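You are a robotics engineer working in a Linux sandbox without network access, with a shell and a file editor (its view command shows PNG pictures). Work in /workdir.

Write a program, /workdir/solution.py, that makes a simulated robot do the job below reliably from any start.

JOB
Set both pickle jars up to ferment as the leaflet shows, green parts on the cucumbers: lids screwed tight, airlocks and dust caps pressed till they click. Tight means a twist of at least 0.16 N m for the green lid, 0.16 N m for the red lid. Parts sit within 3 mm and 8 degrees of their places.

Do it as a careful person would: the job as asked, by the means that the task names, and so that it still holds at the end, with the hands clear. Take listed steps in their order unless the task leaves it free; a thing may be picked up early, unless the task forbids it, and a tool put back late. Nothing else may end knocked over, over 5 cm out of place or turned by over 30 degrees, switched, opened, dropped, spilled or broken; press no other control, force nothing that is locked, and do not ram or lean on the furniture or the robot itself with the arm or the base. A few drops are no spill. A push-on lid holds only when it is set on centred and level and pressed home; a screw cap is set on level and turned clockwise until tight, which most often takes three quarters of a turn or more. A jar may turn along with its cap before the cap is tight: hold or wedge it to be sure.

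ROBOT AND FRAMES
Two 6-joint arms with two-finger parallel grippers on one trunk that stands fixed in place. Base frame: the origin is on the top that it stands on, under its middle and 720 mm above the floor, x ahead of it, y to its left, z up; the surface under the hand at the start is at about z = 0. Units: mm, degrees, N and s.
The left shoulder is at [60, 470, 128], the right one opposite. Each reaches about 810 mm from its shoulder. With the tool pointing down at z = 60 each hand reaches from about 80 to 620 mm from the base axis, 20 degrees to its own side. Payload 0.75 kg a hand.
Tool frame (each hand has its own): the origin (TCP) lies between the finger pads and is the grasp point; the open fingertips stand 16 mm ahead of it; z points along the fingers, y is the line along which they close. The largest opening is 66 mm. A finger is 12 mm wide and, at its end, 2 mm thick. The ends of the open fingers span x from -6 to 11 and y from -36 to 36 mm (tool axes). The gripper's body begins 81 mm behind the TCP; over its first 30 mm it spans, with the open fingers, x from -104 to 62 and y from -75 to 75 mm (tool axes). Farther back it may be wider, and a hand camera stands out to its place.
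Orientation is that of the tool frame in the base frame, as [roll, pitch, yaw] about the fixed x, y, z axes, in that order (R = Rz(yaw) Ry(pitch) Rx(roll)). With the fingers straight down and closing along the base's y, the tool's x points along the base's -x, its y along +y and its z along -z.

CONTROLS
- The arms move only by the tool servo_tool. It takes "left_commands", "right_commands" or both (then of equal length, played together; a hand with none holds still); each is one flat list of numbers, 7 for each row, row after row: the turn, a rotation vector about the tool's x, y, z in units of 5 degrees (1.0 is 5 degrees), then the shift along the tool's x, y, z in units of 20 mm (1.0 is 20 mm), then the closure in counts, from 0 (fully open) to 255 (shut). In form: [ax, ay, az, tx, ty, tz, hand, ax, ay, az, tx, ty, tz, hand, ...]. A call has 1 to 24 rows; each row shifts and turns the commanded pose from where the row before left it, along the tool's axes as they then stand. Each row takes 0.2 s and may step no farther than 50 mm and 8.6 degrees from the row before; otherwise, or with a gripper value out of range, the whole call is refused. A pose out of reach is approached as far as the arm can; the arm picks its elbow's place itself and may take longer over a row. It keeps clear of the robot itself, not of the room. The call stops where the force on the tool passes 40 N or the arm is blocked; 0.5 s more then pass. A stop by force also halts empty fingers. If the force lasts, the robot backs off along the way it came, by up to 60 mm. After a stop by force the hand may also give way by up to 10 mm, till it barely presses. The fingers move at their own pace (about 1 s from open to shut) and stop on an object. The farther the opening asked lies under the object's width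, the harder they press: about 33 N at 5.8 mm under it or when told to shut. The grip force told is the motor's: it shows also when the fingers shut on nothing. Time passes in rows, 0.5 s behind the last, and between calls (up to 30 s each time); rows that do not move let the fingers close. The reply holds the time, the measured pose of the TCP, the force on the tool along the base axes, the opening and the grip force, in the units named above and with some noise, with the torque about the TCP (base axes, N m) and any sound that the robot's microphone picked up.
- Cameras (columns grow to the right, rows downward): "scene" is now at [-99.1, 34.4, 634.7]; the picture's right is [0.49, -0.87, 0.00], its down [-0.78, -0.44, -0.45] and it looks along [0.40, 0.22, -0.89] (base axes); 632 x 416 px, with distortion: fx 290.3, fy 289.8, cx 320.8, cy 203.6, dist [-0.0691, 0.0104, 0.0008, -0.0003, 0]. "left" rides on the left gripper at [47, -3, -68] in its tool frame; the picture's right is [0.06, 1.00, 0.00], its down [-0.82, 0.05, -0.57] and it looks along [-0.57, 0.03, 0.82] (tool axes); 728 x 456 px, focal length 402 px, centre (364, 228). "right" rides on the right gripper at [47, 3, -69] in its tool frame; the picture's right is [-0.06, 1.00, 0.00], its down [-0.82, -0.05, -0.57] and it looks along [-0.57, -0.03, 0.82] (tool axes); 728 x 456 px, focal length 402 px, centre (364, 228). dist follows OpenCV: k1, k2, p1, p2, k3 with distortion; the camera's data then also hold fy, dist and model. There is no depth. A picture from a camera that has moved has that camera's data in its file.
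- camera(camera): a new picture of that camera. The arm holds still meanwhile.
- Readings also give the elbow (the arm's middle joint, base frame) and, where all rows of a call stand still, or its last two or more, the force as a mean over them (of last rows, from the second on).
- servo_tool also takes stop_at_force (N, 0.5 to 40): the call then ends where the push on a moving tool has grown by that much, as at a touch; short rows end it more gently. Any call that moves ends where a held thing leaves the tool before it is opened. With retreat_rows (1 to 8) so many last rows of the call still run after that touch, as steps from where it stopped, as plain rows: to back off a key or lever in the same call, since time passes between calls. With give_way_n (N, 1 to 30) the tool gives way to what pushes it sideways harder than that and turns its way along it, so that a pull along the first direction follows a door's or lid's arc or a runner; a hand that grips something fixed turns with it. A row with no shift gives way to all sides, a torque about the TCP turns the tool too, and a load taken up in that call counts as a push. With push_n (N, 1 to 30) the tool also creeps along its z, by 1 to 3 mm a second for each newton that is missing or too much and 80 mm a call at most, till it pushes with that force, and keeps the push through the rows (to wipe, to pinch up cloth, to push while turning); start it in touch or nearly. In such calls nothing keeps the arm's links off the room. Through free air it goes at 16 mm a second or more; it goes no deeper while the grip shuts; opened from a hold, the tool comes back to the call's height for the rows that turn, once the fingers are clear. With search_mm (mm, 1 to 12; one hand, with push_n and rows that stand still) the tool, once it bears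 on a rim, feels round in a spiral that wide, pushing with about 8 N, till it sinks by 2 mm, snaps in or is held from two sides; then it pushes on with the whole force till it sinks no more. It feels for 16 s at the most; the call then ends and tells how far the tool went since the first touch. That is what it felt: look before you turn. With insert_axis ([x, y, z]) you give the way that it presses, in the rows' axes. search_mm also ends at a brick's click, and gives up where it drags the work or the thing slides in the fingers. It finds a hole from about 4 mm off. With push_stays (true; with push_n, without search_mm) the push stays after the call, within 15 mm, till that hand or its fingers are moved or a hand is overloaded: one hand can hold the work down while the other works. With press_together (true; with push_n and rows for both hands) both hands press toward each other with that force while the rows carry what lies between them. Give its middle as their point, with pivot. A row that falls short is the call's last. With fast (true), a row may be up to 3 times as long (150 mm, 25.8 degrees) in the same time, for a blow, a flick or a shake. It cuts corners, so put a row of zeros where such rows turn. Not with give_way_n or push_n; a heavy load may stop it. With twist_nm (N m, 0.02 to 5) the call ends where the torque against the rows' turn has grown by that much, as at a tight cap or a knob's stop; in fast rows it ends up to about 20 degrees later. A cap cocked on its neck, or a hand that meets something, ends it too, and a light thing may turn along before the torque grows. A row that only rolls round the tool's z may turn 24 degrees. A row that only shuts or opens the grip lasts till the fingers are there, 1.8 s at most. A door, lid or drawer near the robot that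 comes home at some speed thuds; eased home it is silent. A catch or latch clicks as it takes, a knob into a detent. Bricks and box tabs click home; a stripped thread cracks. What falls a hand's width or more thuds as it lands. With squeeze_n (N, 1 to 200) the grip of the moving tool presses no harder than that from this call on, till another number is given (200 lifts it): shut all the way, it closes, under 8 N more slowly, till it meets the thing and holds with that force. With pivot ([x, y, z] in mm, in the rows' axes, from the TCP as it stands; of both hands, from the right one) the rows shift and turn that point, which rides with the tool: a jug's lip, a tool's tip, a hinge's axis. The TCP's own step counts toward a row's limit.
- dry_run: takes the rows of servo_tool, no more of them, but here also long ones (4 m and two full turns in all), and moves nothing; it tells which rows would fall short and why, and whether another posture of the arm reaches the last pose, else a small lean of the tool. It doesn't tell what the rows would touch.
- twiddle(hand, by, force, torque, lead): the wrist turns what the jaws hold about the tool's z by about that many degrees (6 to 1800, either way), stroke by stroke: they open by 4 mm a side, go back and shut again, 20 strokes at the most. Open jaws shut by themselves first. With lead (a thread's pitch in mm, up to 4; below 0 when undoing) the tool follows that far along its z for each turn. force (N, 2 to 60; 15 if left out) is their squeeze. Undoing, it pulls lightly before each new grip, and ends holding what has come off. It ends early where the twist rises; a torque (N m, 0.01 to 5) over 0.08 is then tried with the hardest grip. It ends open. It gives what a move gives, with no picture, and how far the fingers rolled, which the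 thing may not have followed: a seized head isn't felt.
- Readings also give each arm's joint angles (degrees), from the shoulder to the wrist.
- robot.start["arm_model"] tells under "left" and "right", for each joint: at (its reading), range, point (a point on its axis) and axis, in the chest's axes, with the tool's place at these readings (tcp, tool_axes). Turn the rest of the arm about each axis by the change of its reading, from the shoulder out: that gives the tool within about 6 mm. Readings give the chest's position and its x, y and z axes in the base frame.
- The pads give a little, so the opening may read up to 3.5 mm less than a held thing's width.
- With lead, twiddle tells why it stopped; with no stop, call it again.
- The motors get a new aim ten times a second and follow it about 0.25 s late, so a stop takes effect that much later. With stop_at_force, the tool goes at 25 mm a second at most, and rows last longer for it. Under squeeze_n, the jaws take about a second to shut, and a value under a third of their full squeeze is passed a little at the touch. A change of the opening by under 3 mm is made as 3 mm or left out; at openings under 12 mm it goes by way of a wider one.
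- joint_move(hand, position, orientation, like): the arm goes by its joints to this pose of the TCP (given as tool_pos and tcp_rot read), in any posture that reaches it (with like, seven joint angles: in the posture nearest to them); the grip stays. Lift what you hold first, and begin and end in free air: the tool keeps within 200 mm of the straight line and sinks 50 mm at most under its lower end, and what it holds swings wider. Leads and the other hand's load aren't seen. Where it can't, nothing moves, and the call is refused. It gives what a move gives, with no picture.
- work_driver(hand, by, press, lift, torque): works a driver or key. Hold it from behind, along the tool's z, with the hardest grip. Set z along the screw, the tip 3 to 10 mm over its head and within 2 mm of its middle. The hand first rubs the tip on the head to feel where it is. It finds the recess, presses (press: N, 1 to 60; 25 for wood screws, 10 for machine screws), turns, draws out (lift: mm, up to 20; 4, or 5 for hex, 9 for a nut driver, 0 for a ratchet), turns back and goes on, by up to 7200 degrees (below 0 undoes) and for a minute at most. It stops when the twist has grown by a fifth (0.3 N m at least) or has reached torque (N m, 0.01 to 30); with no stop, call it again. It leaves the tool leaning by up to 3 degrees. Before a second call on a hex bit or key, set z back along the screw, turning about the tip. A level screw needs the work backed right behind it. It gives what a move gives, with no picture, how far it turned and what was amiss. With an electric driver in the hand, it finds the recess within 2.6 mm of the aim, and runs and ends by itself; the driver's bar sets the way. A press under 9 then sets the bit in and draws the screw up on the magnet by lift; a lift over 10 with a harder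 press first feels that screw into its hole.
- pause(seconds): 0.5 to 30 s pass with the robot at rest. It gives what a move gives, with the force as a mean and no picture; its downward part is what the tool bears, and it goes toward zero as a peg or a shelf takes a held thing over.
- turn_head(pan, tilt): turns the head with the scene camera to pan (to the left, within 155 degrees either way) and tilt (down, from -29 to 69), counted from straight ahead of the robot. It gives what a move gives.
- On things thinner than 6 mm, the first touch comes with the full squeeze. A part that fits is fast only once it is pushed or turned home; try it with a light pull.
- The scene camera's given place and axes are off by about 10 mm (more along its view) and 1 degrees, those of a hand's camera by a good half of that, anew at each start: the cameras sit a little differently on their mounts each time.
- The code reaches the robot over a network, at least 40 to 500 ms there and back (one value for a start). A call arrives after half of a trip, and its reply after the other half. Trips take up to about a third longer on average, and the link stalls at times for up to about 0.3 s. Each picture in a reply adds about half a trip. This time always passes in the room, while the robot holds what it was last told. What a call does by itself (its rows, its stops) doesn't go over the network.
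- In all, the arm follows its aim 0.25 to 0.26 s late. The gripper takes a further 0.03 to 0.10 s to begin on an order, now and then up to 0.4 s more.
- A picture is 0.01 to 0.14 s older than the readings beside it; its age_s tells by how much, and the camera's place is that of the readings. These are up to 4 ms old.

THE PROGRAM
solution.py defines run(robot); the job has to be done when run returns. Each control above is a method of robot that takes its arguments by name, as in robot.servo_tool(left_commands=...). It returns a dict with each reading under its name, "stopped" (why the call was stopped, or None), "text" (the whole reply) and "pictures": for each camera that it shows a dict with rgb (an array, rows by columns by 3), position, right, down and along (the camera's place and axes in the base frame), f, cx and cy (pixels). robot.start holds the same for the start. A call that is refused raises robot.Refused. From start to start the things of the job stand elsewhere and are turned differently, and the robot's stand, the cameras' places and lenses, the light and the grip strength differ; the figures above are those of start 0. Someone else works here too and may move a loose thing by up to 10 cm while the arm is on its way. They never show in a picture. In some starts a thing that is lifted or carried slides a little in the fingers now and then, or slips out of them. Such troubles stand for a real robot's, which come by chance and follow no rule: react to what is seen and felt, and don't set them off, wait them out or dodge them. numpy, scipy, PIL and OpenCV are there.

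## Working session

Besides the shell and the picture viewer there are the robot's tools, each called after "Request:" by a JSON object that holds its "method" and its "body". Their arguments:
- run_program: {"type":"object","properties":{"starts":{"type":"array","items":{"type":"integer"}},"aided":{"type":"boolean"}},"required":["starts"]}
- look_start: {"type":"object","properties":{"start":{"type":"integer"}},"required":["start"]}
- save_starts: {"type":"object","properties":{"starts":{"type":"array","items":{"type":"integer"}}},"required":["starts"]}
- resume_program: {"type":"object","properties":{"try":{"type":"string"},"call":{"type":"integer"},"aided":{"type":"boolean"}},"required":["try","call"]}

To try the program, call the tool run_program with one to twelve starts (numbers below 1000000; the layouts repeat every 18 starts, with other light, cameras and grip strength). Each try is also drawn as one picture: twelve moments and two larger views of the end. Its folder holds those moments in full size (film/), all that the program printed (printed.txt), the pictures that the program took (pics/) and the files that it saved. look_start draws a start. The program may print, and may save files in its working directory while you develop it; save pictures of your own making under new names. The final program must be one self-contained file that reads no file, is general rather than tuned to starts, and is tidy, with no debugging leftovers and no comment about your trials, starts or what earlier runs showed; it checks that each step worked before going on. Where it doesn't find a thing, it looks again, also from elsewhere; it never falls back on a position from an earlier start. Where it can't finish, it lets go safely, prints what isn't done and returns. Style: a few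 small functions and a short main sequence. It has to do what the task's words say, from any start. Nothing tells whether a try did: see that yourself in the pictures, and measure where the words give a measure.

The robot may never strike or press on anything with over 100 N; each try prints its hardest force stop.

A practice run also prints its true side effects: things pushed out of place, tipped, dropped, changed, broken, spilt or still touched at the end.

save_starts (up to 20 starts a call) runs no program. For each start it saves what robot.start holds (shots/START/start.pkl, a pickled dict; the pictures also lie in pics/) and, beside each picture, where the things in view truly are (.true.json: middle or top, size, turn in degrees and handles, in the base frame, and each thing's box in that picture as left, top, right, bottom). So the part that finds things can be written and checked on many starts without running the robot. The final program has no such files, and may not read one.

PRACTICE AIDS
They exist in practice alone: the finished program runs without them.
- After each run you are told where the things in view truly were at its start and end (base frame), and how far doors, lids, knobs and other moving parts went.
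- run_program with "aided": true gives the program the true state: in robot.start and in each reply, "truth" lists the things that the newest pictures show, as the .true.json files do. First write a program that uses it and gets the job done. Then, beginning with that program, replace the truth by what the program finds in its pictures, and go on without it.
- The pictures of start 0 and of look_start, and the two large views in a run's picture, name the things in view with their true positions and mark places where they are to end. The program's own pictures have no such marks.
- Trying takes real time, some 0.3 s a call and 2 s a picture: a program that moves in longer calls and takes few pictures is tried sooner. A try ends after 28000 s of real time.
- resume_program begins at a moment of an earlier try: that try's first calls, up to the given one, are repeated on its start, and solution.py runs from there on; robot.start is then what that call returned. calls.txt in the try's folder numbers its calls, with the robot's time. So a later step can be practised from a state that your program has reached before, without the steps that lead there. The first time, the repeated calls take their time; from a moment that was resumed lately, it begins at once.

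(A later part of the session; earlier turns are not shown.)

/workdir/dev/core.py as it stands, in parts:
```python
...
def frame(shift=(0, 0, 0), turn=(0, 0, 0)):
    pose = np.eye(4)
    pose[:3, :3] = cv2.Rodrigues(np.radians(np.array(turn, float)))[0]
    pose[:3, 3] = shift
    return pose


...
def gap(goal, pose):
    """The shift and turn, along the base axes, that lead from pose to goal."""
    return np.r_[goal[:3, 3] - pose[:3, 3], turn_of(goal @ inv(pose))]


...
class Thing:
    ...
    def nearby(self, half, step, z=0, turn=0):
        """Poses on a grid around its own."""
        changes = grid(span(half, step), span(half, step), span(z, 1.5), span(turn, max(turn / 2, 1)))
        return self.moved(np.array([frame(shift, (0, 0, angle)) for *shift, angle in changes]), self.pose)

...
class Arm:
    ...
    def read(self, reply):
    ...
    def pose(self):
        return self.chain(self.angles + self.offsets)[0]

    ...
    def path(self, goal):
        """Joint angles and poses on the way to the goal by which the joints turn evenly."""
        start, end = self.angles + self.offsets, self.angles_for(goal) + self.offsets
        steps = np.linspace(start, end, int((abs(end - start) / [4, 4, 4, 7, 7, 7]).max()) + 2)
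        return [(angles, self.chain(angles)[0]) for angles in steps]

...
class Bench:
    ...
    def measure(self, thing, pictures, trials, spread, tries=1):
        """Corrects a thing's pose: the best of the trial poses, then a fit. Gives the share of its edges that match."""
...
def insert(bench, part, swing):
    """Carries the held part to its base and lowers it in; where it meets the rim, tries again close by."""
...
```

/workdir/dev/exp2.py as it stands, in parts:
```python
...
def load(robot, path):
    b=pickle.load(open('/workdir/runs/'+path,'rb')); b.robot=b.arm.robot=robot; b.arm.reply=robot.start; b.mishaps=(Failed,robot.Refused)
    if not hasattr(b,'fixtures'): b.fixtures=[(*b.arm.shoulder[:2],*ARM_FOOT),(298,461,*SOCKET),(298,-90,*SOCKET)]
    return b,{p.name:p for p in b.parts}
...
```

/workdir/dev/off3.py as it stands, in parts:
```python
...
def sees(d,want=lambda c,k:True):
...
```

Request:
{"method": "run_program", "body": {"starts": [300,301,302,303,304,305,306,307,308,309,310,311]}}

```text
start 300: the program ran to its end; ended at 1152 s after 1012 calls; force stops 0; side effects: none; picture: runs/047_start300/film.png
truly, at the start (base frame, mm): cucumber jar middle [320.0, 365.0, 65.0], turned -90.0 degrees; pickle weight middle [225.0, 255.0, 24.0], turned -90.0 degrees; airlock float middle [220.0, 503.0, 29.0], turned -90.0 degrees; onion jar middle [320.0, 5.0, 65.0], turned -90.0 degrees; pickle weight middle [225.0, 115.0, 24.0], turned -90.0 degrees; airlock float middle [220.0, -133.0, 29.0], turned -90.0 degrees; green lid middle [226.0, 345.0, 24.0], turned -90.0 degrees; green airlock middle [295.0, 460.0, 51.0], turned -90.0 degrees; green dust cap middle [220.0, 433.0, 18.0], turned -90.0 degrees; red lid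 middle [226.0, 25.0, 24.0], turned -90.0 degrees; red airlock middle [295.0, -90.0, 51.0], turned -90.0 degrees; red dust cap middle [220.0, -63.0, 18.0], turned -90.0 degrees; teal gym shorts middle [409.0, -324.0, 34.0], its own corners (two of the hem, then the upper outer ends) [[363.0, -314.0, 1.0], [372.0, -443.0, 1.0], [476.0, -442.0, 5.0], [502.0, -294.0, 2.0]], the middle of its top edge [429.0, -400.0, 1.0], 18% lying open; jar stand middle [330.0, 185.0, 27.0], turned -90.0 degrees; pickling leaflet middle [578.0, 414.0, 133.0], turned -97.0 degrees; pickling board middle [300.0, 185.0, 11.0], turned -90.0 degrees
truly, at the end (base frame, mm): cucumber jar middle [331.0, 242.0, 75.0], turned -94.0 degrees; airlock float middle [331.0, 241.0, 182.0], turned -140.0 degrees; onion jar middle [330.0, 132.0, 75.0], turned -93.0 degrees; airlock float middle [328.0, 134.0, 182.0], turned -59.0 degrees; green lid middle [331.0, 242.0, 126.0], turned 128.0 degrees; green airlock middle [331.0, 242.0, 166.0], turned -129.0 degrees; green dust cap middle [331.0, 242.0, 203.0], turned -112.0 degrees; red lid middle [330.0, 132.0, 126.0], turned -152.0 degrees; red airlock middle [330.0, 132.0, 166.0], turned -80.0 degrees; red dust cap middle [330.0, 132.0, 203.0], turned -59.0 degrees; teal gym shorts middle [409.0, -324.0, 34.0], its own corners (two of the hem, then the upper outer ends) [[363.0, -314.0, 1.0], [372.0, -443.0, 1.0], [476.0, -442.0, 5.0], [502.0, -294.0, 2.0]], the middle of its top edge [429.0, -400.0, 1.0], 18% lying open; jar stand middle [330.0, 187.0, 27.0], turned -91.0 degrees; pickling board middle [300.0, 185.0, 11.0], turned -90.0 degrees; pickling leaflet middle [578.0, 414.0, 133.0], turned -97.0 degrees
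Both jars are set up.

start 301: the program ran to its end; ended at 1207 s after 910 calls; force stops 0; side effects: none; picture: runs/047_start301/film.png
truly, at the start (base frame, mm): cucumber jar middle [320.0, 365.0, 65.0], turned -90.0 degrees; pickle weight middle [225.0, 255.0, 24.0], turned -90.0 degrees; airlock float middle [220.0, 503.0, 29.0], turned -90.0 degrees; onion jar middle [320.0, 5.0, 65.0], turned -90.0 degrees; pickle weight middle [225.0, 115.0, 24.0], turned -90.0 degrees; airlock float middle [220.0, -133.0, 29.0], turned -90.0 degrees; green lid middle [226.0, 345.0, 24.0], turned -90.0 degrees; green airlock middle [295.0, 460.0, 51.0], turned -90.0 degrees; green dust cap middle [220.0, 433.0, 18.0], turned -90.0 degrees; red lid middle [226.0, 25.0, 24.0], turned -90.0 degrees; red airlock middle [295.0, -90.0, 51.0], turned -90.0 degrees; red dust cap middle [220.0, -63.0, 18.0], turned -90.0 degrees; teal gym shorts middle [409.0, -324.0, 34.0], its own corners (two of the hem, then the upper outer ends) [[363.0, -314.0, 1.0], [372.0, -443.0, 1.0], [476.0, -442.0, 5.0], [502.0, -294.0, 2.0]], the middle of its top edge [429.0, -400.0, 1.0], 18% lying open; jar stand middle [330.0, 185.0, 27.0], turned -90.0 degrees; pickling board middle [300.0, 185.0, 11.0], turned -90.0 degrees; pickling leaflet middle [561.0, 464.0, 133.0], turned -85.0 degrees
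truly, at the end (base frame, mm): cucumber jar middle [332.0, 240.0, 75.0], turned -93.0 degrees; airlock float middle [334.0, 239.0, 182.0], turned -140.0 degrees; onion jar middle [330.0, 130.0, 75.0], turned -93.0 degrees; airlock float middle [330.0, 131.0, 182.0], turned -70.0 degrees; green lid middle [332.0, 240.0, 126.0], turned 129.0 degrees; green airlock middle [332.0, 240.0, 166.0], turned -130.0 degrees; green dust cap middle [332.0, 240.0, 203.0], turned -113.0 degrees; red lid middle [330.0, 130.0, 126.0], turned -160.0 degrees; red airlock middle [330.0, 130.0, 166.0], turned -81.0 degrees; red dust cap middle [330.0, 130.0, 203.0], turned -70.0 degrees; teal gym shorts middle [409.0, -324.0, 34.0], its own corners (two of the hem, then the upper outer ends) [[363.0, -314.0, 1.0], [372.0, -443.0, 1.0], [476.0, -442.0, 5.0], [502.0, -294.0, 2.0]], the middle of its top edge [429.0, -400.0, 1.0], 18% lying open; jar stand middle [331.0, 185.0, 27.0], turned -91.0 degrees; pickling board middle [300.0, 185.0, 11.0], turned -90.0 degrees
Both jars are set up.

start 302: the program ran to its end; ended at 1787 s after 1094 calls; force stops 0; side effects: none; picture: runs/047_start302/film.png
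truly, at the start (base frame, mm): cucumber jar middle [320.0, 365.0, 65.0], turned -90.0 degrees; pickle weight middle [225.0, 255.0, 24.0], turned -90.0 degrees; airlock float middle [220.0, 503.0, 29.0], turned -90.0 degrees; onion jar middle [320.0, 5.0, 65.0], turned -90.0 degrees; pickle weight middle [225.0, 115.0, 24.0], turned -90.0 degrees; airlock float middle [220.0, -133.0, 29.0], turned -90.0 degrees; green lid middle [226.0, 345.0, 24.0], turned -90.0 degrees; green airlock middle [295.0, 460.0, 51.0], turned -90.0 degrees; green dust cap middle [220.0, 433.0, 18.0], turned -90.0 degrees; red lid middle [226.0, 25.0, 24.0], turned -90.0 degrees; red airlock middle [295.0, -90.0, 51.0], turned -90.0 degrees; red dust cap middle [220.0, -63.0, 18.0], turned -90.0 degrees; teal gym shorts middle [409.0, -324.0, 34.0], its own corners (two of the hem, then the upper outer ends) [[363.0, -314.0, 1.0], [372.0, -443.0, 1.0], [476.0, -442.0, 5.0], [502.0, -294.0, 2.0]], the middle of its top edge [429.0, -400.0, 1.0], 18% lying open; jar stand middle [330.0, 185.0, 27.0], turned -90.0 degrees; pickling board middle [300.0, 185.0, 11.0], turned -90.0 degrees; pickling leaflet middle [581.0, 518.0, 133.0], turned -89.0 degrees
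truly, at the end (base frame, mm): cucumber jar middle [333.0, 239.0, 75.0], turned -93.0 degrees; airlock float middle [333.0, 239.0, 182.0], turned -136.0 degrees; onion jar middle [332.0, 129.0, 75.0], turned -93.0 degrees; airlock float middle [332.0, 129.0, 182.0], turned -57.0 degrees; green lid middle [333.0, 239.0, 126.0], turned 129.0 degrees; green airlock middle [333.0, 239.0, 166.0], turned -128.0 degrees; green dust cap middle [333.0, 239.0, 203.0], turned -109.0 degrees; red lid middle [332.0, 129.0, 126.0], turned -161.0 degrees; red airlock middle [332.0, 129.0, 166.0], turned -79.0 degrees; red dust cap middle [332.0, 129.0, 203.0], turned -58.0 degrees; teal gym shorts middle [409.0, -324.0, 34.0], its own corners (two of the hem, then the upper outer ends) [[363.0, -314.0, 1.0], [372.0, -443.0, 1.0], [476.0, -442.0, 5.0], [502.0, -294.0, 2.0]], the middle of its top edge [429.0, -400.0, 1.0], 18% lying open; jar stand middle [332.0, 184.0, 27.0], turned -91.0 degrees; pickling board middle [300.0, 185.0, 11.0], turned -90.0 degrees
red lid, try 1: the red lid does not go in
Both jars are set up.

start 303: the program ran to its end; ended at 1058 s after 893 calls; force stops 0; side effects: none; picture: runs/047_start303/film.png
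truly, at the start (base frame, mm): cucumber jar middle [320.0, 365.0, 65.0], turned -90.0 degrees; pickle weight middle [225.0, 255.0, 24.0], turned -90.0 degrees; airlock float middle [220.0, 503.0, 29.0], turned -90.0 degrees; onion jar middle [320.0, 5.0, 65.0], turned -90.0 degrees; pickle weight middle [225.0, 115.0, 24.0], turned -90.0 degrees; airlock float middle [220.0, -133.0, 29.0], turned -90.0 degrees; green lid middle [226.0, 345.0, 24.0], turned -90.0 degrees; green airlock middle [295.0, 460.0, 51.0], turned -90.0 degrees; green dust cap middle [220.0, 433.0, 18.0], turned -90.0 degrees; red lid middle [226.0, 25.0, 24.0], turned -90.0 degrees; red airlock middle [295.0, -90.0, 51.0], turned -90.0 degrees; red dust cap middle [220.0, -63.0, 18.0], turned -90.0 degrees; teal gym shorts middle [409.0, -324.0, 34.0], its own corners (two of the hem, then the upper outer ends) [[363.0, -314.0, 1.0], [372.0, -443.0, 1.0], [476.0, -442.0, 5.0], [502.0, -294.0, 2.0]], the middle of its top edge [429.0, -400.0, 1.0], 18% lying open; pickling leaflet middle [574.0, 416.0, 133.0], turned -98.0 degrees; jar stand middle [330.0, 185.0, 27.0], turned -90.0 degrees; pickling board middle [300.0, 185.0, 11.0], turned -90.0 degrees
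truly, at the end (base frame, mm): cucumber jar middle [331.0, 242.0, 75.0], turned -93.0 degrees; airlock float middle [329.0, 241.0, 182.0], turned -148.0 degrees; onion jar middle [329.0, 132.0, 75.0], turned -93.0 degrees; airlock float middle [329.0, 131.0, 182.0], turned -58.0 degrees; green lid middle [331.0, 242.0, 126.0], turned 123.0 degrees; green airlock middle [331.0, 242.0, 166.0], turned -128.0 degrees; green dust cap middle [331.0, 242.0, 203.0], turned -121.0 degrees; red lid middle [329.0, 132.0, 126.0], turned -158.0 degrees; red airlock middle [329.0, 132.0, 166.0], turned -80.0 degrees; red dust cap middle [329.0, 132.0, 203.0], turned -57.0 degrees; teal gym shorts middle [409.0, -324.0, 34.0], its own corners (two of the hem, then the upper outer ends) [[363.0, -314.0, 1.0], [372.0, -443.0, 1.0], [476.0, -442.0, 5.0], [502.0, -294.0, 2.0]], the middle of its top edge [429.0, -400.0, 1.0], 18% lying open; jar stand middle [330.0, 187.0, 27.0], turned -91.0 degrees; pickling board middle [300.0, 185.0, 11.0], turned -90.0 degrees; pickling leaflet middle [574.0, 416.0, 133.0], turned -98.0 degrees
Both jars are set up.

start 304: the program ran to its end; ended at 1303 s after 987 calls; force stops 0; side effects: none; picture: runs/047_start304/film.png
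truly, at the start (base frame, mm): cucumber jar middle [320.0, 365.0, 65.0], turned -90.0 degrees; pickle weight middle [225.0, 255.0, 24.0], turned -90.0 degrees; airlock float middle [220.0, 503.0, 29.0], turned -90.0 degrees; onion jar middle [320.0, 5.0, 65.0], turned -90.0 degrees; pickle weight middle [225.0, 115.0, 24.0], turned -90.0 degrees; airlock float middle [220.0, -133.0, 29.0], turned -90.0 degrees; green lid middle [226.0, 345.0, 24.0], turned -90.0 degrees; green airlock middle [295.0, 460.0, 51.0], turned -90.0 degrees; green dust cap middle [220.0, 433.0, 18.0], turned -90.0 degrees; red lid middle [226.0, 25.0, 24.0], turned -90.0 degrees; red airlock middle [295.0, -90.0, 51.0], turned -90.0 degrees; red dust cap middle [220.0, -63.0, 18.0], turned -90.0 degrees; teal gym shorts middle [409.0, -324.0, 34.0], its own corners (two of the hem, then the upper outer ends) [[363.0, -314.0, 1.0], [372.0, -443.0, 1.0], [476.0, -442.0, 5.0], [502.0, -294.0, 2.0]], the middle of its top edge [429.0, -400.0, 1.0], 18% lying open; pickling leaflet middle [564.0, 518.0, 133.0], turned -84.0 degrees; jar stand middle [330.0, 185.0, 27.0], turned -90.0 degrees; pickling board middle [300.0, 185.0, 11.0], turned -90.0 degrees
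truly, at the end (base frame, mm): cucumber jar middle [331.0, 239.0, 75.0], turned -94.0 degrees; airlock float middle [332.0, 239.0, 182.0], turned -149.0 degrees; onion jar middle [329.0, 129.0, 75.0], turned -93.0 degrees; airlock float middle [330.0, 129.0, 182.0], turned -71.0 degrees; green lid middle [331.0, 239.0, 126.0], turned 103.0 degrees; green airlock middle [331.0, 239.0, 166.0], turned -131.0 degrees; green dust cap middle [331.0, 239.0, 203.0], turned -121.0 degrees; red lid middle [329.0, 129.0, 126.0], turned -157.0 degrees; red airlock middle [329.0, 129.0, 166.0], turned -71.0 degrees; red dust cap middle [329.0, 129.0, 203.0], turned -69.0 degrees; teal gym shorts middle [409.0, -324.0, 34.0], its own corners (two of the hem, then the upper outer ends) [[363.0, -314.0, 1.0], [372.0, -443.0, 1.0], [476.0, -442.0, 5.0], [502.0, -294.0, 2.0]], the middle of its top edge [429.0, -400.0, 1.0], 18% lying open; jar stand middle [330.0, 184.0, 27.0], turned -91.0 degrees; pickling board middle [300.0, 185.0, 11.0], turned -90.0 degrees
Both jars are set up.

start 305: the program ran to its end; ended at 1044 s after 899 calls; force stops 0; side effects: none; picture: runs/047_start305/film.png
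truly, at the start (base frame, mm): cucumber jar middle [320.0, 365.0, 65.0], turned -90.0 degrees; pickle weight middle [225.0, 255.0, 24.0], turned -90.0 degrees; airlock float middle [220.0, 503.0, 29.0], turned -90.0 degrees; onion jar middle [320.0, 5.0, 65.0], turned -90.0 degrees; pickle weight middle [225.0, 115.0, 24.0], turned -90.0 degrees; airlock float middle [220.0, -133.0, 29.0], turned -90.0 degrees; green lid middle [226.0, 345.0, 24.0], turned -90.0 degrees; green airlock middle [295.0, 460.0, 51.0], turned -90.0 degrees; green dust cap middle [220.0, 433.0, 18.0], turned -90.0 degrees; red lid middle [226.0, 25.0, 24.0], turned -90.0 degrees; red airlock middle [295.0, -90.0, 51.0], turned -90.0 degrees; red dust cap middle [220.0, -63.0, 18.0], turned -90.0 degrees; teal gym shorts middle [409.0, -324.0, 34.0], its own corners (two of the hem, then the upper outer ends) [[363.0, -314.0, 1.0], [372.0, -443.0, 1.0], [476.0, -442.0, 5.0], [502.0, -294.0, 2.0]], the middle of its top edge [429.0, -400.0, 1.0], 18% lying open; pickling leaflet middle [573.0, 456.0, 133.0], turned -86.0 degrees; jar stand middle [330.0, 185.0, 27.0], turned -90.0 degrees; pickling board middle [300.0, 185.0, 11.0], turned -90.0 degrees
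truly, at the end (base frame, mm): cucumber jar middle [331.0, 239.0, 75.0], turned -93.0 degrees; airlock float middle [331.0, 240.0, 182.0], turned -150.0 degrees; onion jar middle [330.0, 129.0, 75.0], turned -93.0 degrees; airlock float middle [331.0, 130.0, 182.0], turned -68.0 degrees; green lid middle [331.0, 239.0, 126.0], turned 117.0 degrees; green airlock middle [331.0, 239.0, 166.0], turned -130.0 degrees; green dust cap middle [331.0, 239.0, 203.0], turned -121.0 degrees; red lid middle [330.0, 129.0, 126.0], turned -160.0 degrees; red airlock middle [330.0, 129.0, 166.0], turned -69.0 degrees; red dust cap middle [330.0, 129.0, 203.0], turned -68.0 degrees; teal gym shorts middle [409.0, -324.0, 34.0], its own corners (two of the hem, then the upper outer ends) [[363.0, -314.0, 1.0], [372.0, -443.0, 1.0], [476.0, -442.0, 5.0], [502.0, -294.0, 2.0]], the middle of its top edge [429.0, -400.0, 1.0], 18% lying open; jar stand middle [331.0, 184.0, 27.0], turned -91.0 degrees; pickling board middle [300.0, 185.0, 11.0], turned -90.0 degrees
Both jars are set up.

start 306: the program ran to its end; ended at 1232 s after 967 calls; force stops 0; side effects: none; picture: runs/047_start306/film.png
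truly, at the start (base frame, mm): cucumber jar middle [320.0, 365.0, 65.0], turned -90.0 degrees; pickle weight middle [225.0, 255.0, 24.0], turned -90.0 degrees; airlock float middle [220.0, 503.0, 29.0], turned -90.0 degrees; onion jar middle [320.0, 5.0, 65.0], turned -90.0 degrees; pickle weight middle [225.0, 115.0, 24.0], turned -90.0 degrees; airlock float middle [220.0, -133.0, 29.0], turned -90.0 degrees; green lid middle [226.0, 345.0, 24.0], turned -90.0 degrees; green airlock middle [295.0, 460.0, 51.0], turned -90.0 degrees; green dust cap middle [220.0, 433.0, 18.0], turned -90.0 degrees; red lid middle [226.0, 25.0, 24.0], turned -90.0 degrees; red airlock middle [295.0, -90.0, 51.0], turned -90.0 degrees; red dust cap middle [220.0, -63.0, 18.0], turned -90.0 degrees; teal gym shorts middle [409.0, -324.0, 34.0], its own corners (two of the hem, then the upper outer ends) [[363.0, -314.0, 1.0], [372.0, -443.0, 1.0], [476.0, -442.0, 5.0], [502.0, -294.0, 2.0]], the middle of its top edge [429.0, -400.0, 1.0], 18% lying open; pickling leaflet middle [583.0, 510.0, 133.0], turned -98.0 degrees; jar stand middle [330.0, 185.0, 27.0], turned -90.0 degrees; pickling board middle [300.0, 185.0, 11.0], turned -90.0 degrees
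truly, at the end (base frame, mm): cucumber jar middle [330.0, 241.0, 75.0], turned -94.0 degrees; airlock float middle [329.0, 240.0, 182.0], turned -151.0 degrees; onion jar middle [328.0, 131.0, 75.0], turned -93.0 degrees; airlock float middle [326.0, 131.0, 182.0], turned -69.0 degrees; green lid middle [330.0, 241.0, 126.0], turned 103.0 degrees; green airlock middle [330.0, 241.0, 166.0], turned -131.0 degrees; green dust cap middle [330.0, 241.0, 203.0], turned -122.0 degrees; red lid middle [328.0, 131.0, 126.0], turned 141.0 degrees; red airlock middle [328.0, 131.0, 166.0], turned -70.0 degrees; red dust cap middle [328.0, 131.0, 203.0], turned -70.0 degrees; teal gym shorts middle [409.0, -324.0, 34.0], its own corners (two of the hem, then the upper outer ends) [[363.0, -314.0, 1.0], [372.0, -443.0, 1.0], [476.0, -442.0, 5.0], [502.0, -294.0, 2.0]], the middle of its top edge [429.0, -400.0, 1.0], 18% lying open; jar stand middle [329.0, 186.0, 27.0], turned -91.0 degrees; pickling board middle [300.0, 185.0, 11.0], turned -90.0 degrees
Both jars are set up.

start 307: the program ran to its end; ended at 1192 s after 927 calls; force stops 0; side effects: none; picture: runs/047_start307/film.png
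truly, at the start (base frame, mm): cucumber jar middle [320.0, 365.0, 65.0], turned -90.0 degrees; pickle weight middle [225.0, 255.0, 24.0], turned -90.0 degrees; airlock float middle [220.0, 503.0, 29.0], turned -90.0 degrees; onion jar middle [320.0, 5.0, 65.0], turned -90.0 degrees; pickle weight middle [225.0, 115.0, 24.0], turned -90.0 degrees; airlock float middle [220.0, -133.0, 29.0], turned -90.0 degrees; green lid middle [226.0, 345.0, 24.0], turned -90.0 degrees; green airlock middle [295.0, 460.0, 51.0], turned -90.0 degrees; green dust cap middle [220.0, 433.0, 18.0], turned -90.0 degrees; red lid middle [226.0, 25.0, 24.0], turned -90.0 degrees; red airlock middle [295.0, -90.0, 51.0], turned -90.0 degrees; red dust cap middle [220.0, -63.0, 18.0], turned -90.0 degrees; teal gym shorts middle [409.0, -324.0, 34.0], its own corners (two of the hem, then the upper outer ends) [[363.0, -314.0, 1.0], [372.0, -443.0, 1.0], [476.0, -442.0, 5.0], [502.0, -294.0, 2.0]], the middle of its top edge [429.0, -400.0, 1.0], 18% lying open; jar stand middle [330.0, 185.0, 27.0], turned -90.0 degrees; pickling board middle [300.0, 185.0, 11.0], turned -90.0 degrees; pickling leaflet middle [543.0, 540.0, 133.0], turned -91.0 degrees
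truly, at the end (base frame, mm): cucumber jar middle [331.0, 241.0, 75.0], turned -93.0 degrees; airlock float middle [333.0, 240.0, 182.0], turned -142.0 degrees; onion jar middle [330.0, 131.0, 75.0], turned -93.0 degrees; airlock float middle [329.0, 134.0, 182.0], turned -70.0 degrees; green lid middle [331.0, 241.0, 126.0], turned 125.0 degrees; green airlock middle [331.0, 241.0, 166.0], turned -132.0 degrees; green dust cap middle [331.0, 241.0, 203.0], turned -116.0 degrees; red lid middle [330.0, 131.0, 126.0], turned -161.0 degrees; red airlock middle [330.0, 131.0, 166.0], turned -71.0 degrees; red dust cap middle [330.0, 131.0, 203.0], turned -69.0 degrees; teal gym shorts middle [409.0, -324.0, 34.0], its own corners (two of the hem, then the upper outer ends) [[363.0, -314.0, 1.0], [372.0, -443.0, 1.0], [476.0, -442.0, 5.0], [502.0, -294.0, 2.0]], the middle of its top edge [429.0, -400.0, 1.0], 18% lying open; jar stand middle [331.0, 186.0, 27.0], turned -91.0 degrees; pickling board middle [300.0, 185.0, 11.0], turned -90.0 degrees
Both jars are set up.

start 308: the program ran to its end; ended at 1489 s after 1013 calls; force stops 0; side effects: none; picture: runs/047_start308/film.png
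truly, at the start (base frame, mm): cucumber jar middle [320.0, 365.0, 65.0], turned -90.0 degrees; pickle weight middle [225.0, 255.0, 24.0], turned -90.0 degrees; airlock float middle [220.0, 503.0, 29.0], turned -90.0 degrees; onion jar middle [320.0, 5.0, 65.0], turned -90.0 degrees; pickle weight middle [225.0, 115.0, 24.0], turned -90.0 degrees; airlock float middle [220.0, -133.0, 29.0], turned -90.0 degrees; green lid middle [226.0, 345.0, 24.0], turned -90.0 degrees; green airlock middle [295.0, 460.0, 51.0], turned -90.0 degrees; green dust cap middle [220.0, 433.0, 18.0], turned -90.0 degrees; red lid middle [226.0, 25.0, 24.0], turned -90.0 degrees; red airlock middle [295.0, -90.0, 51.0], turned -90.0 degrees; red dust cap middle [220.0, -63.0, 18.0], turned -90.0 degrees; teal gym shorts middle [409.0, -324.0, 34.0], its own corners (two of the hem, then the upper outer ends) [[363.0, -314.0, 1.0], [372.0, -443.0, 1.0], [476.0, -442.0, 5.0], [502.0, -294.0, 2.0]], the middle of its top edge [429.0, -400.0, 1.0], 18% lying open; pickling leaflet middle [555.0, 435.0, 133.0], turned -90.0 degrees; jar stand middle [330.0, 185.0, 27.0], turned -90.0 degrees; pickling board middle [300.0, 185.0, 11.0], turned -90.0 degrees
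truly, at the end (base frame, mm): cucumber jar middle [330.0, 239.0, 75.0], turned -93.0 degrees; airlock float middle [331.0, 239.0, 182.0], turned -149.0 degrees; onion jar middle [329.0, 129.0, 75.0], turned -93.0 degrees; green lid middle [330.0, 239.0, 126.0], turned 125.0 degrees; green airlock middle [330.0, 239.0, 166.0], turned -130.0 degrees; green dust cap middle [330.0, 239.0, 203.0], turned -120.0 degrees; red lid middle [329.0, 129.0, 126.0], turned -160.0 degrees; red airlock middle [329.0, 129.0, 166.0], turned -69.0 degrees; red dust cap middle [329.0, 129.0, 203.0], turned -69.0 degrees; teal gym shorts middle [409.0, -324.0, 34.0], its own corners (two of the hem, then the upper outer ends) [[363.0, -314.0, 1.0], [372.0, -443.0, 1.0], [476.0, -442.0, 5.0], [502.0, -294.0, 2.0]], the middle of its top edge [429.0, -400.0, 1.0], 18% lying open; jar stand middle [330.0, 184.0, 27.0], turned -91.0 degrees; pickling board middle [300.0, 185.0, 11.0], turned -90.0 degrees; pickling leaflet middle [555.0, 435.0, 133.0], turned -90.0 degrees
Both jars are set up.

start 309: the program ran to its end; ended at 1089 s after 931 calls; force stops 0; side effects: none; picture: runs/047_start309/film.png
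truly, at the start (base frame, mm): cucumber jar middle [320.0, 365.0, 65.0], turned -90.0 degrees; pickle weight middle [225.0, 255.0, 24.0], turned -90.0 degrees; airlock float middle [220.0, 503.0, 29.0], turned -90.0 degrees; onion jar middle [320.0, 5.0, 65.0], turned -90.0 degrees; pickle weight middle [225.0, 115.0, 24.0], turned -90.0 degrees; airlock float middle [220.0, -133.0, 29.0], turned -90.0 degrees; green lid middle [226.0, 345.0, 24.0], turned -90.0 degrees; green airlock middle [295.0, 460.0, 51.0], turned -90.0 degrees; green dust cap middle [220.0, 433.0, 18.0], turned -90.0 degrees; red lid middle [226.0, 25.0, 24.0], turned -90.0 degrees; red airlock middle [295.0, -90.0, 51.0], turned -90.0 degrees; red dust cap middle [220.0, -63.0, 18.0], turned -90.0 degrees; teal gym shorts middle [409.0, -324.0, 34.0], its own corners (two of the hem, then the upper outer ends) [[363.0, -314.0, 1.0], [372.0, -443.0, 1.0], [476.0, -442.0, 5.0], [502.0, -294.0, 2.0]], the middle of its top edge [429.0, -400.0, 1.0], 18% lying open; pickling leaflet middle [571.0, 505.0, 133.0], turned -85.0 degrees; jar stand middle [330.0, 185.0, 27.0], turned -90.0 degrees; pickling board middle [300.0, 185.0, 11.0], turned -90.0 degrees
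truly, at the end (base frame, mm): cucumber jar middle [331.0, 242.0, 75.0], turned -94.0 degrees; airlock float middle [330.0, 242.0, 182.0], turned -141.0 degrees; onion jar middle [330.0, 132.0, 75.0], turned -93.0 degrees; airlock float middle [329.0, 133.0, 182.0], turned -68.0 degrees; green lid middle [331.0, 242.0, 126.0], turned 129.0 degrees; green airlock middle [331.0, 242.0, 166.0], turned -130.0 degrees; green dust cap middle [331.0, 242.0, 203.0], turned -113.0 degrees; red lid middle [330.0, 132.0, 126.0], turned -159.0 degrees; red airlock middle [330.0, 132.0, 166.0], turned -81.0 degrees; red dust cap middle [330.0, 132.0, 203.0], turned -75.0 degrees; teal gym shorts middle [409.0, -324.0, 34.0], its own corners (two of the hem, then the upper outer ends) [[363.0, -314.0, 1.0], [372.0, -443.0, 1.0], [476.0, -442.0, 5.0], [502.0, -294.0, 2.0]], the middle of its top edge [429.0, -400.0, 1.0], 18% lying open; jar stand middle [331.0, 187.0, 27.0], turned -91.0 degrees; pickling board middle [300.0, 185.0, 11.0], turned -90.0 degrees
Both jars are set up.

start 310: the program ran to its end; ended at 1339 s after 924 calls; force stops 0; side effects: none; picture: runs/047_start310/film.png
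truly, at the start (base frame, mm): cucumber jar middle [320.0, 365.0, 65.0], turned -90.0 degrees; pickle weight middle [225.0, 255.0, 24.0], turned -90.0 degrees; airlock float middle [220.0, 503.0, 29.0], turned -90.0 degrees; onion jar middle [320.0, 5.0, 65.0], turned -90.0 degrees; pickle weight middle [225.0, 115.0, 24.0], turned -90.0 degrees; airlock float middle [220.0, -133.0, 29.0], turned -90.0 degrees; green lid middle [226.0, 345.0, 24.0], turned -90.0 degrees; green airlock middle [295.0, 460.0, 51.0], turned -90.0 degrees; green dust cap middle [220.0, 433.0, 18.0], turned -90.0 degrees; red lid middle [226.0, 25.0, 24.0], turned -90.0 degrees; red airlock middle [295.0, -90.0, 51.0], turned -90.0 degrees; red dust cap middle [220.0, -63.0, 18.0], turned -90.0 degrees; teal gym shorts middle [409.0, -324.0, 34.0], its own corners (two of the hem, then the upper outer ends) [[363.0, -314.0, 1.0], [372.0, -443.0, 1.0], [476.0, -442.0, 5.0], [502.0, -294.0, 2.0]], the middle of its top edge [429.0, -400.0, 1.0], 18% lying open; pickling leaflet middle [550.0, 494.0, 133.0], turned -85.0 degrees; jar stand middle [330.0, 185.0, 27.0], turned -90.0 degrees; pickling board middle [300.0, 185.0, 11.0], turned -90.0 degrees
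truly, at the end (base frame, mm): cucumber jar middle [329.0, 242.0, 75.0], turned -93.0 degrees; airlock float middle [329.0, 241.0, 182.0], turned -151.0 degrees; onion jar middle [327.0, 132.0, 75.0], turned -93.0 degrees; airlock float middle [329.0, 131.0, 182.0], turned -69.0 degrees; green lid middle [329.0, 242.0, 126.0], turned 120.0 degrees; green airlock middle [329.0, 242.0, 166.0], turned -131.0 degrees; green dust cap middle [329.0, 242.0, 203.0], turned -121.0 degrees; red lid middle [327.0, 132.0, 126.0], turned -164.0 degrees; red airlock middle [327.0, 132.0, 166.0], turned -70.0 degrees; red dust cap middle [327.0, 132.0, 203.0], turned -70.0 degrees; teal gym shorts middle [409.0, -324.0, 34.0], its own corners (two of the hem, then the upper outer ends) [[363.0, -314.0, 1.0], [372.0, -443.0, 1.0], [476.0, -442.0, 5.0], [502.0, -294.0, 2.0]], the middle of its top edge [429.0, -400.0, 1.0], 18% lying open; jar stand middle [328.0, 186.0, 27.0], turned -91.0 degrees; pickling board middle [300.0, 185.0, 11.0], turned -90.0 degrees
Both jars are set up.

start 311: the program ran to its end; ended at 1156 s after 971 calls; force stops 0; side effects: none; picture: runs/047_start311/film.png
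truly, at the start (base frame, mm): cucumber jar middle [320.0, 365.0, 65.0], turned -90.0 degrees; pickle weight middle [225.0, 255.0, 24.0], turned -90.0 degrees; airlock float middle [220.0, 503.0, 29.0], turned -90.0 degrees; onion jar middle [320.0, 5.0, 65.0], turned -90.0 degrees; pickle weight middle [225.0, 115.0, 24.0], turned -90.0 degrees; airlock float middle [220.0, -133.0, 29.0], turned -90.0 degrees; green lid middle [226.0, 345.0, 24.0], turned -90.0 degrees; green airlock middle [295.0, 460.0, 51.0], turned -90.0 degrees; green dust cap middle [220.0, 433.0, 18.0], turned -90.0 degrees; red lid middle [226.0, 25.0, 24.0], turned -90.0 degrees; red airlock middle [295.0, -90.0, 51.0], turned -90.0 degrees; red dust cap middle [220.0, -63.0, 18.0], turned -90.0 degrees; teal gym shorts middle [409.0, -324.0, 34.0], its own corners (two of the hem, then the upper outer ends) [[363.0, -314.0, 1.0], [372.0, -443.0, 1.0], [476.0, -442.0, 5.0], [502.0, -294.0, 2.0]], the middle of its top edge [429.0, -400.0, 1.0], 18% lying open; jar stand middle [330.0, 185.0, 27.0], turned -90.0 degrees; pickling leaflet middle [602.0, 459.0, 133.0], turned -87.0 degrees; pickling board middle [300.0, 185.0, 11.0], turned -90.0 degrees
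truly, at the end (base frame, mm): cucumber jar middle [331.0, 239.0, 75.0], turned -94.0 degrees; airlock float middle [332.0, 240.0, 182.0], turned -149.0 degrees; onion jar middle [330.0, 129.0, 75.0], turned -93.0 degrees; airlock float middle [330.0, 129.0, 182.0], turned -69.0 degrees; green lid middle [331.0, 239.0, 126.0], turned 120.0 degrees; green airlock middle [331.0, 239.0, 166.0], turned -130.0 degrees; green dust cap middle [331.0, 239.0, 203.0], turned -120.0 degrees; red lid middle [330.0, 129.0, 126.0], turned 166.0 degrees; red airlock middle [330.0, 129.0, 166.0], turned -80.0 degrees; red dust cap middle [330.0, 129.0, 203.0], turned -70.0 degrees; teal gym shorts middle [409.0, -324.0, 34.0], its own corners (two of the hem, then the upper outer ends) [[363.0, -314.0, 1.0], [372.0, -443.0, 1.0], [476.0, -442.0, 5.0], [502.0, -294.0, 2.0]], the middle of its top edge [429.0, -400.0, 1.0], 18% lying open; jar stand middle [331.0, 184.0, 27.0], turned -91.0 degrees; pickling board middle [300.0, 185.0, 11.0], turned -90.0 degrees
Both jars are set up.
```

```bash
cd /workdir; cp solution.py dev/final_047.py; ls runs/047_start307 runs/047_start307/film; ls runs/047_start307/pics | tail -12; ls runs/047_start307/pics | wc -l; cat dev/off3.py
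```

```text
runs/047_start307:
calls.txt
film
film.png
pics
printed.txt
solution.py

runs/047_start307/film:
00_0s.png
01_35s.png
02_103s.png
03_146s.png
04_203s.png
05_286s.png
06_439s.png
07_600s.png
08_743s.png
09_868s.png
10_1069s.png
11_1192s.png
909_left.json
909_left.png
923_left.json
923_left.png
928_left.json
928_left.png
950_left.json
950_left.png
953_left.json
953_left.png
984_left.json
984_left.png
186
"""all 'see'/'held' pictures of a run, with priors from the log"""
import sys,glob,json,re,pickle,cv2,numpy as np
sys.path.insert(0,'/workdir/dev')
import core
from core import *
np.set_printoptions(suppress=True, linewidth=200, precision=2)
core.log=lambda *a:None; core.show=lambda *a:None
def load_pic(b,p,opening):
    arm=b.arm; data=json.load(open(p[:-3]+'json')); data['rgb']=cv2.imread(p)[...,::-1].copy(); pic=Picture(data)
    arm.angles=pic.angles=arm.solve(pic.pose@inv(arm.read_mount),arm.angles); pic.pose=arm.pose@arm.mount
    arm.opening=opening; pic.mask_fingers(arm.mount,opening); return pic
def sees(d,want=lambda c,k:True):
    b=pickle.load(open(d+'/state_green_jar.pkl','rb'))
    ov=[f for f in sorted(glob.glob(d+'/ov*')) if f.endswith('_see.jpg')]
    pics=sorted(glob.glob(d+'/pics/*_left.png'),key=lambda f:int(f.split('/')[-1].split('_')[0]))
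    small=np.array([cv2.resize(cv2.imread(p),(91,57),interpolation=cv2.INTER_AREA).astype(float) for p in pics])
    A=open(d+'/dbg.txt').readlines(); L=[(A[i-1],l) for i,l in enumerate(A) if l.startswith('   AT ')]
    assert len(L)==len(ov),(len(L),len(ov))
    k0=0
    for f,(m,l) in zip(ov,L):
        w=f.split('/')[-1][6:-4].split('_'); c,k=(w[0],w[1]) if len(w)==3 else ('',w[0])
        s=cv2.resize(cv2.imread(f),(91,57),interpolation=cv2.INTER_AREA).astype(float)
        k0=k0+np.median(abs(small[k0:]-s).reshape(len(small)-k0,-1),axis=1).argmin()
        if not want(c,k): continue
        vec=lambda t:np.array(re.findall(r'\[(.*?)\]',t)[0].split(),float)
        b.held=None
        yield b,c,k,load_pic(b,pics[k0],66),vec(l)-vec(m)[:3],vec(l),float(l.split()[-1])
```

View /workdir/runs/047_start308/film.png

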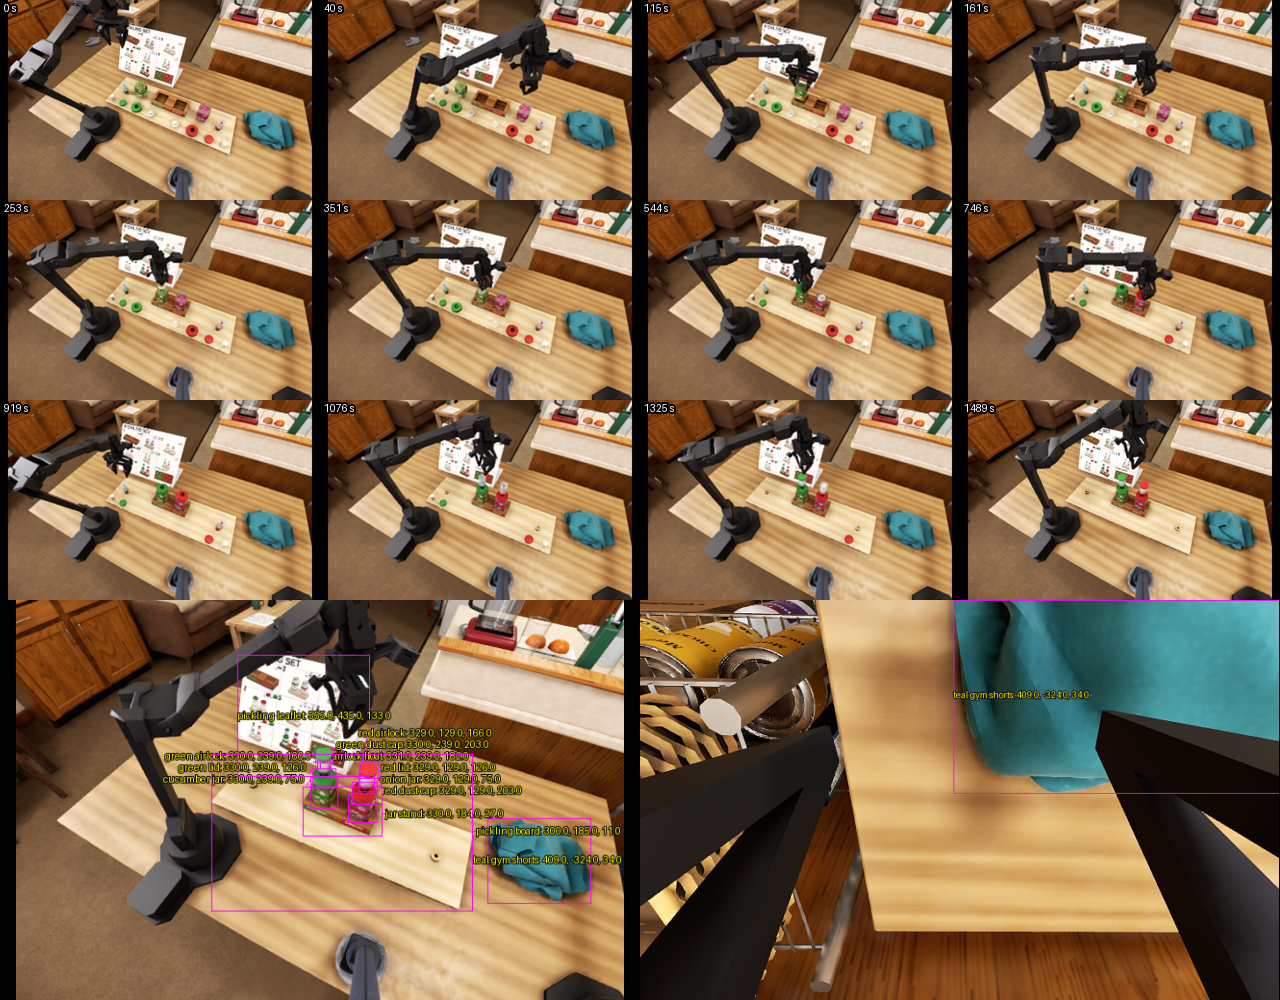

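```bash
cd /workdir; cat > /tmp/last.py <<'E'
import sys,glob,json,cv2,numpy as np
rows=[]
for s in sys.argv[1:]:
    pics=sorted(glob.glob(f'/workdir/runs/{s}/pics/*_left.png'),key=lambda f:int(f.split('/')[-1].split('_')[0]))
    sel=[]
    for p in pics[-26:]:
        d=json.load(open(p[:-3]+'json')); x,y,z=d['position']
        if abs(y-165)<35 and abs(x-300)<40 and z>320: sel.append((p,d['position']))
    print(s,[(p.split('/')[-1][:-9],np.round(q).tolist()) for p,q in sel])
    ims=[]
    for p,_ in sel[-8:]:
        im=cv2.imread(p)[20:200,280:460].copy(); cv2.putText(im,s[-3:]+' '+p.split('/')[-1][:-9],(2,12),0,0.45,(0,255,255),1); ims.append(im)
    ims+=[np.zeros((180,180,3),np.uint8)]*(8-len(ims)); rows.append(np.hstack(ims))
cv2.imwrite('/tmp/m.jpg',np.vstack(rows))
E
python /tmp/last.py 047_start308 047_start307 047_start300
```

```text
047_start308 [('856', [298.0, 162.0, 327.0]), ('914', [298.0, 163.0, 323.0]), ('915', [298.0, 162.0, 323.0]), ('988', [299.0, 161.0, 328.0]), ('1035', [299.0, 160.0, 328.0]), ('1038', [298.0, 161.0, 328.0]), ('1072', [299.0, 161.0, 332.0])]
047_start307 [('757', [298.0, 164.0, 330.0]), ('814', [297.0, 166.0, 324.0]), ('815', [297.0, 166.0, 324.0]), ('905', [298.0, 165.0, 331.0]), ('950', [298.0, 166.0, 335.0]), ('953', [298.0, 165.0, 335.0]), ('984', [300.0, 164.0, 331.0])]
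047_start300 [('848', [296.0, 171.0, 332.0]), ('899', [296.0, 170.0, 326.0]), ('900', [296.0, 170.0, 326.0]), ('986', [297.0, 169.0, 331.0]), ('1037', [297.0, 170.0, 336.0]), ('1040', [297.0, 171.0, 335.0]), ('1070', [296.0, 169.0, 335.0])]
```

View /tmp/m.jpg

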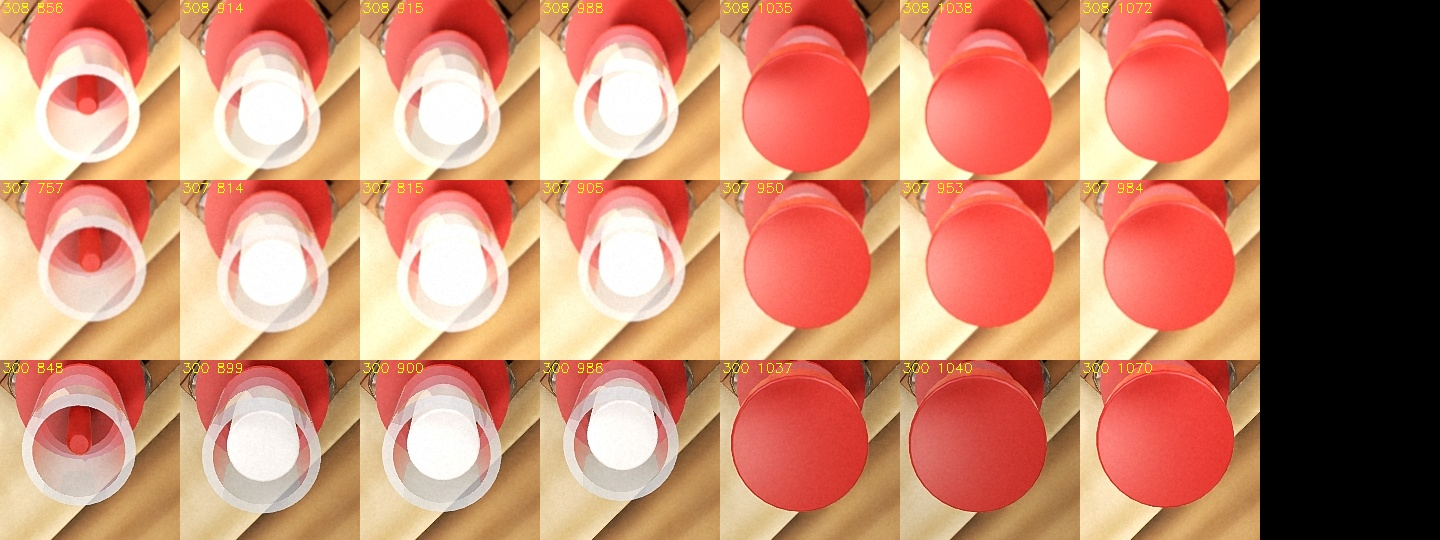

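```bash
cd /workdir; cat > /tmp/drift.py <<'E'
import sys; sys.path.insert(0,'/workdir/dev')
from off3 import *
for d in sorted(glob.glob('/workdir/runs/044_*'))[int(sys.argv[1])::2]:
    out={'green':[],'red':[]}; seenf=set()
    for b,c,k,pic,prior,at,m in sees(d,lambda c,k:k in('float','airlock')):
        if at[2]<100: continue
        if k=='float': seenf.add(c)
        if c not in seenf: continue
        a=Thing('airlock',c); a.pose=frame((at[0],at[1],at[2]-38*(k=='float')))
        ma=b.measure(a,[pic],a.nearby(4,1,1.5),(2,2,1,.01,.01,2))
        f=Thing('float',c); f.pose=a.pose@frame((0,0,38))
        mf=b.measure(f,[pic],f.nearby(4,1),(2,2,.01,.01,.01,2))
        o=gap(f.pose,a.pose)[:2]
        out[c].append('%s(%.1f,%.1f)'%(k[0],*o))
    print(d[-3:],*[c+' '+' '.join(v) for c,v in out.items()],sep=' | ')
E
(python /tmp/drift.py 0 > /tmp/d0 2>&1 & python /tmp/drift.py 1 > /tmp/d1 2>&1; wait); sort /tmp/d0 /tmp/d1 | cut -c1-200
python - <<'E'
import glob,re,numpy as np
for d in sorted(glob.glob('/workdir/runs/025_*')+glob.glob('/workdir/runs/023_*')):
    out={'green':[],'red':[]}
    for blk in open(d+'/dbg.txt').read().split('=== STEP ')[1:]:
        col,kind=blk.split()[:2]
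        if kind not in('float','cap'): continue
        for l in re.findall(r'TRUTH (.*)',blk):
            T={n:np.array(c) for n,c,*_ in eval(l)}
            if 'float' in T and 'airlock' in T: out[col].append('%s(%d,%d)'%(kind[0],*(T['float']-T['airlock'])[:2]))
    print(d[-3:],*[c+' '+' '.join(v) for c,v in out.items()],sep=' | ')
E
```

```text
200 | green f(-0.8,-0.2) a(-0.8,-0.2) a(-0.9,-0.5) | red f(0.1,-0.8) a(0.1,-0.6)
201 | green f(0.9,0.2) a(0.8,0.2) | red f(-0.6,3.0) a(-0.5,3.1)
202 | green f(-0.7,0.3) a(-0.6,0.2) | red f(0.3,1.8) a(0.2,1.8) a(0.2,1.8)
203 | green f(0.3,0.1) a(0.3,0.1) | red f(-0.3,-0.6) a(-0.3,-0.6)
204 | green f(-1.2,-0.5) a(-1.2,-0.4) | red f(-1.0,0.7) a(-1.0,0.7)
205 | green f(-2.2,-2.0) a(-2.3,-2.0) | red f(-0.3,-0.6) a(-0.3,-0.5)
206 | green f(-0.1,1.2) a(-0.1,1.2) | red f(-2.8,1.9) a(-2.9,1.9)
207 | green f(-1.1,-1.3) a(-1.1,-1.3) | red f(-0.9,-2.1) a(-0.9,-2.1)
208 | green f(-1.0,1.8) a(-1.1,1.8) | red f(0.1,-0.6) a(0.0,-0.5)
209 | green f(-0.5,-0.3) a(-0.5,-0.3) | red f(0.1,-0.1) a(0.1,-0.1)
210 | green f(-0.3,0.2) a(-0.3,0.3) | red f(0.3,-0.4) a(0.3,-0.3)
211 | green f(2.5,1.5) a(2.4,1.5) | red f(-0.9,0.6) a(-0.9,0.7)
100 | green f(1,0) c(1,-1) c(1,-1) | red f(-2,2) c(-2,2) c(-2,2)
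101 | green f(0,2) c(0,2) c(0,2) | red f(-1,1) c(-1,2) c(-1,2)
102 | green f(-2,1) c(-3,2) c(-2,2) | red f(-1,2) c(-2,2) c(-2,2)
103 | green f(-1,2) c(-1,2) c(-1,2) | red f(-1,1) c(-1,1) c(-1,1)
104 | green f(1,-2) c(1,-2) c(1,-2) | red f(-2,1) c(-1,1) c(-2,1)
105 | green f(-1,1) c(-1,1) c(-1,2) | red f(-2,1) c(-1,1) c(-1,1)
105 | green f(0,0) c(0,0) c(1,0) | red f(0,0) c(0,0) c(0,0)
120 | green f(0,1) c(0,0) c(0,1) | red f(-1,1) c(-1,1) c(0,2)
130 | green f(0,-2) c(0,-2) c(-1,-2) | red f(0,2) c(0,3) c(0,2)
131 | green f(1,0) c(1,0) c(1,0) | red f(1,-1) c(1,0) c(1,0)
132 | green f(-1,-1) c(-1,-1) c(-1,-1) | red 
133 | green f(-2,0) c(-2,0) c(-2,0) | red f(2,-1) c(0,0) c(1,0)
134 | green  | red f(0,0) c(0,1) c(0,1)
135 | green f(0,0) c(0,0) c(0,0) | red f(2,0) c(2,-1) c(2,-1)
136 | green f(-1,0) c(-2,0) c(-2,0) | red f(0,0) c(0,1) c(0,0)
137 | green f(-1,1) c(-1,0) c(-1,-1) | red f(-1,-2) c(-1,-3) c(-1,-2)
138 | green f(1,0) c(0,0) c(0,0) | red f(1,0) c(0,0) c(0,1)
139 | green f(1,0) c(1,0) c(1,0) | red f(1,-1) c(1,-1) c(1,-1)
```

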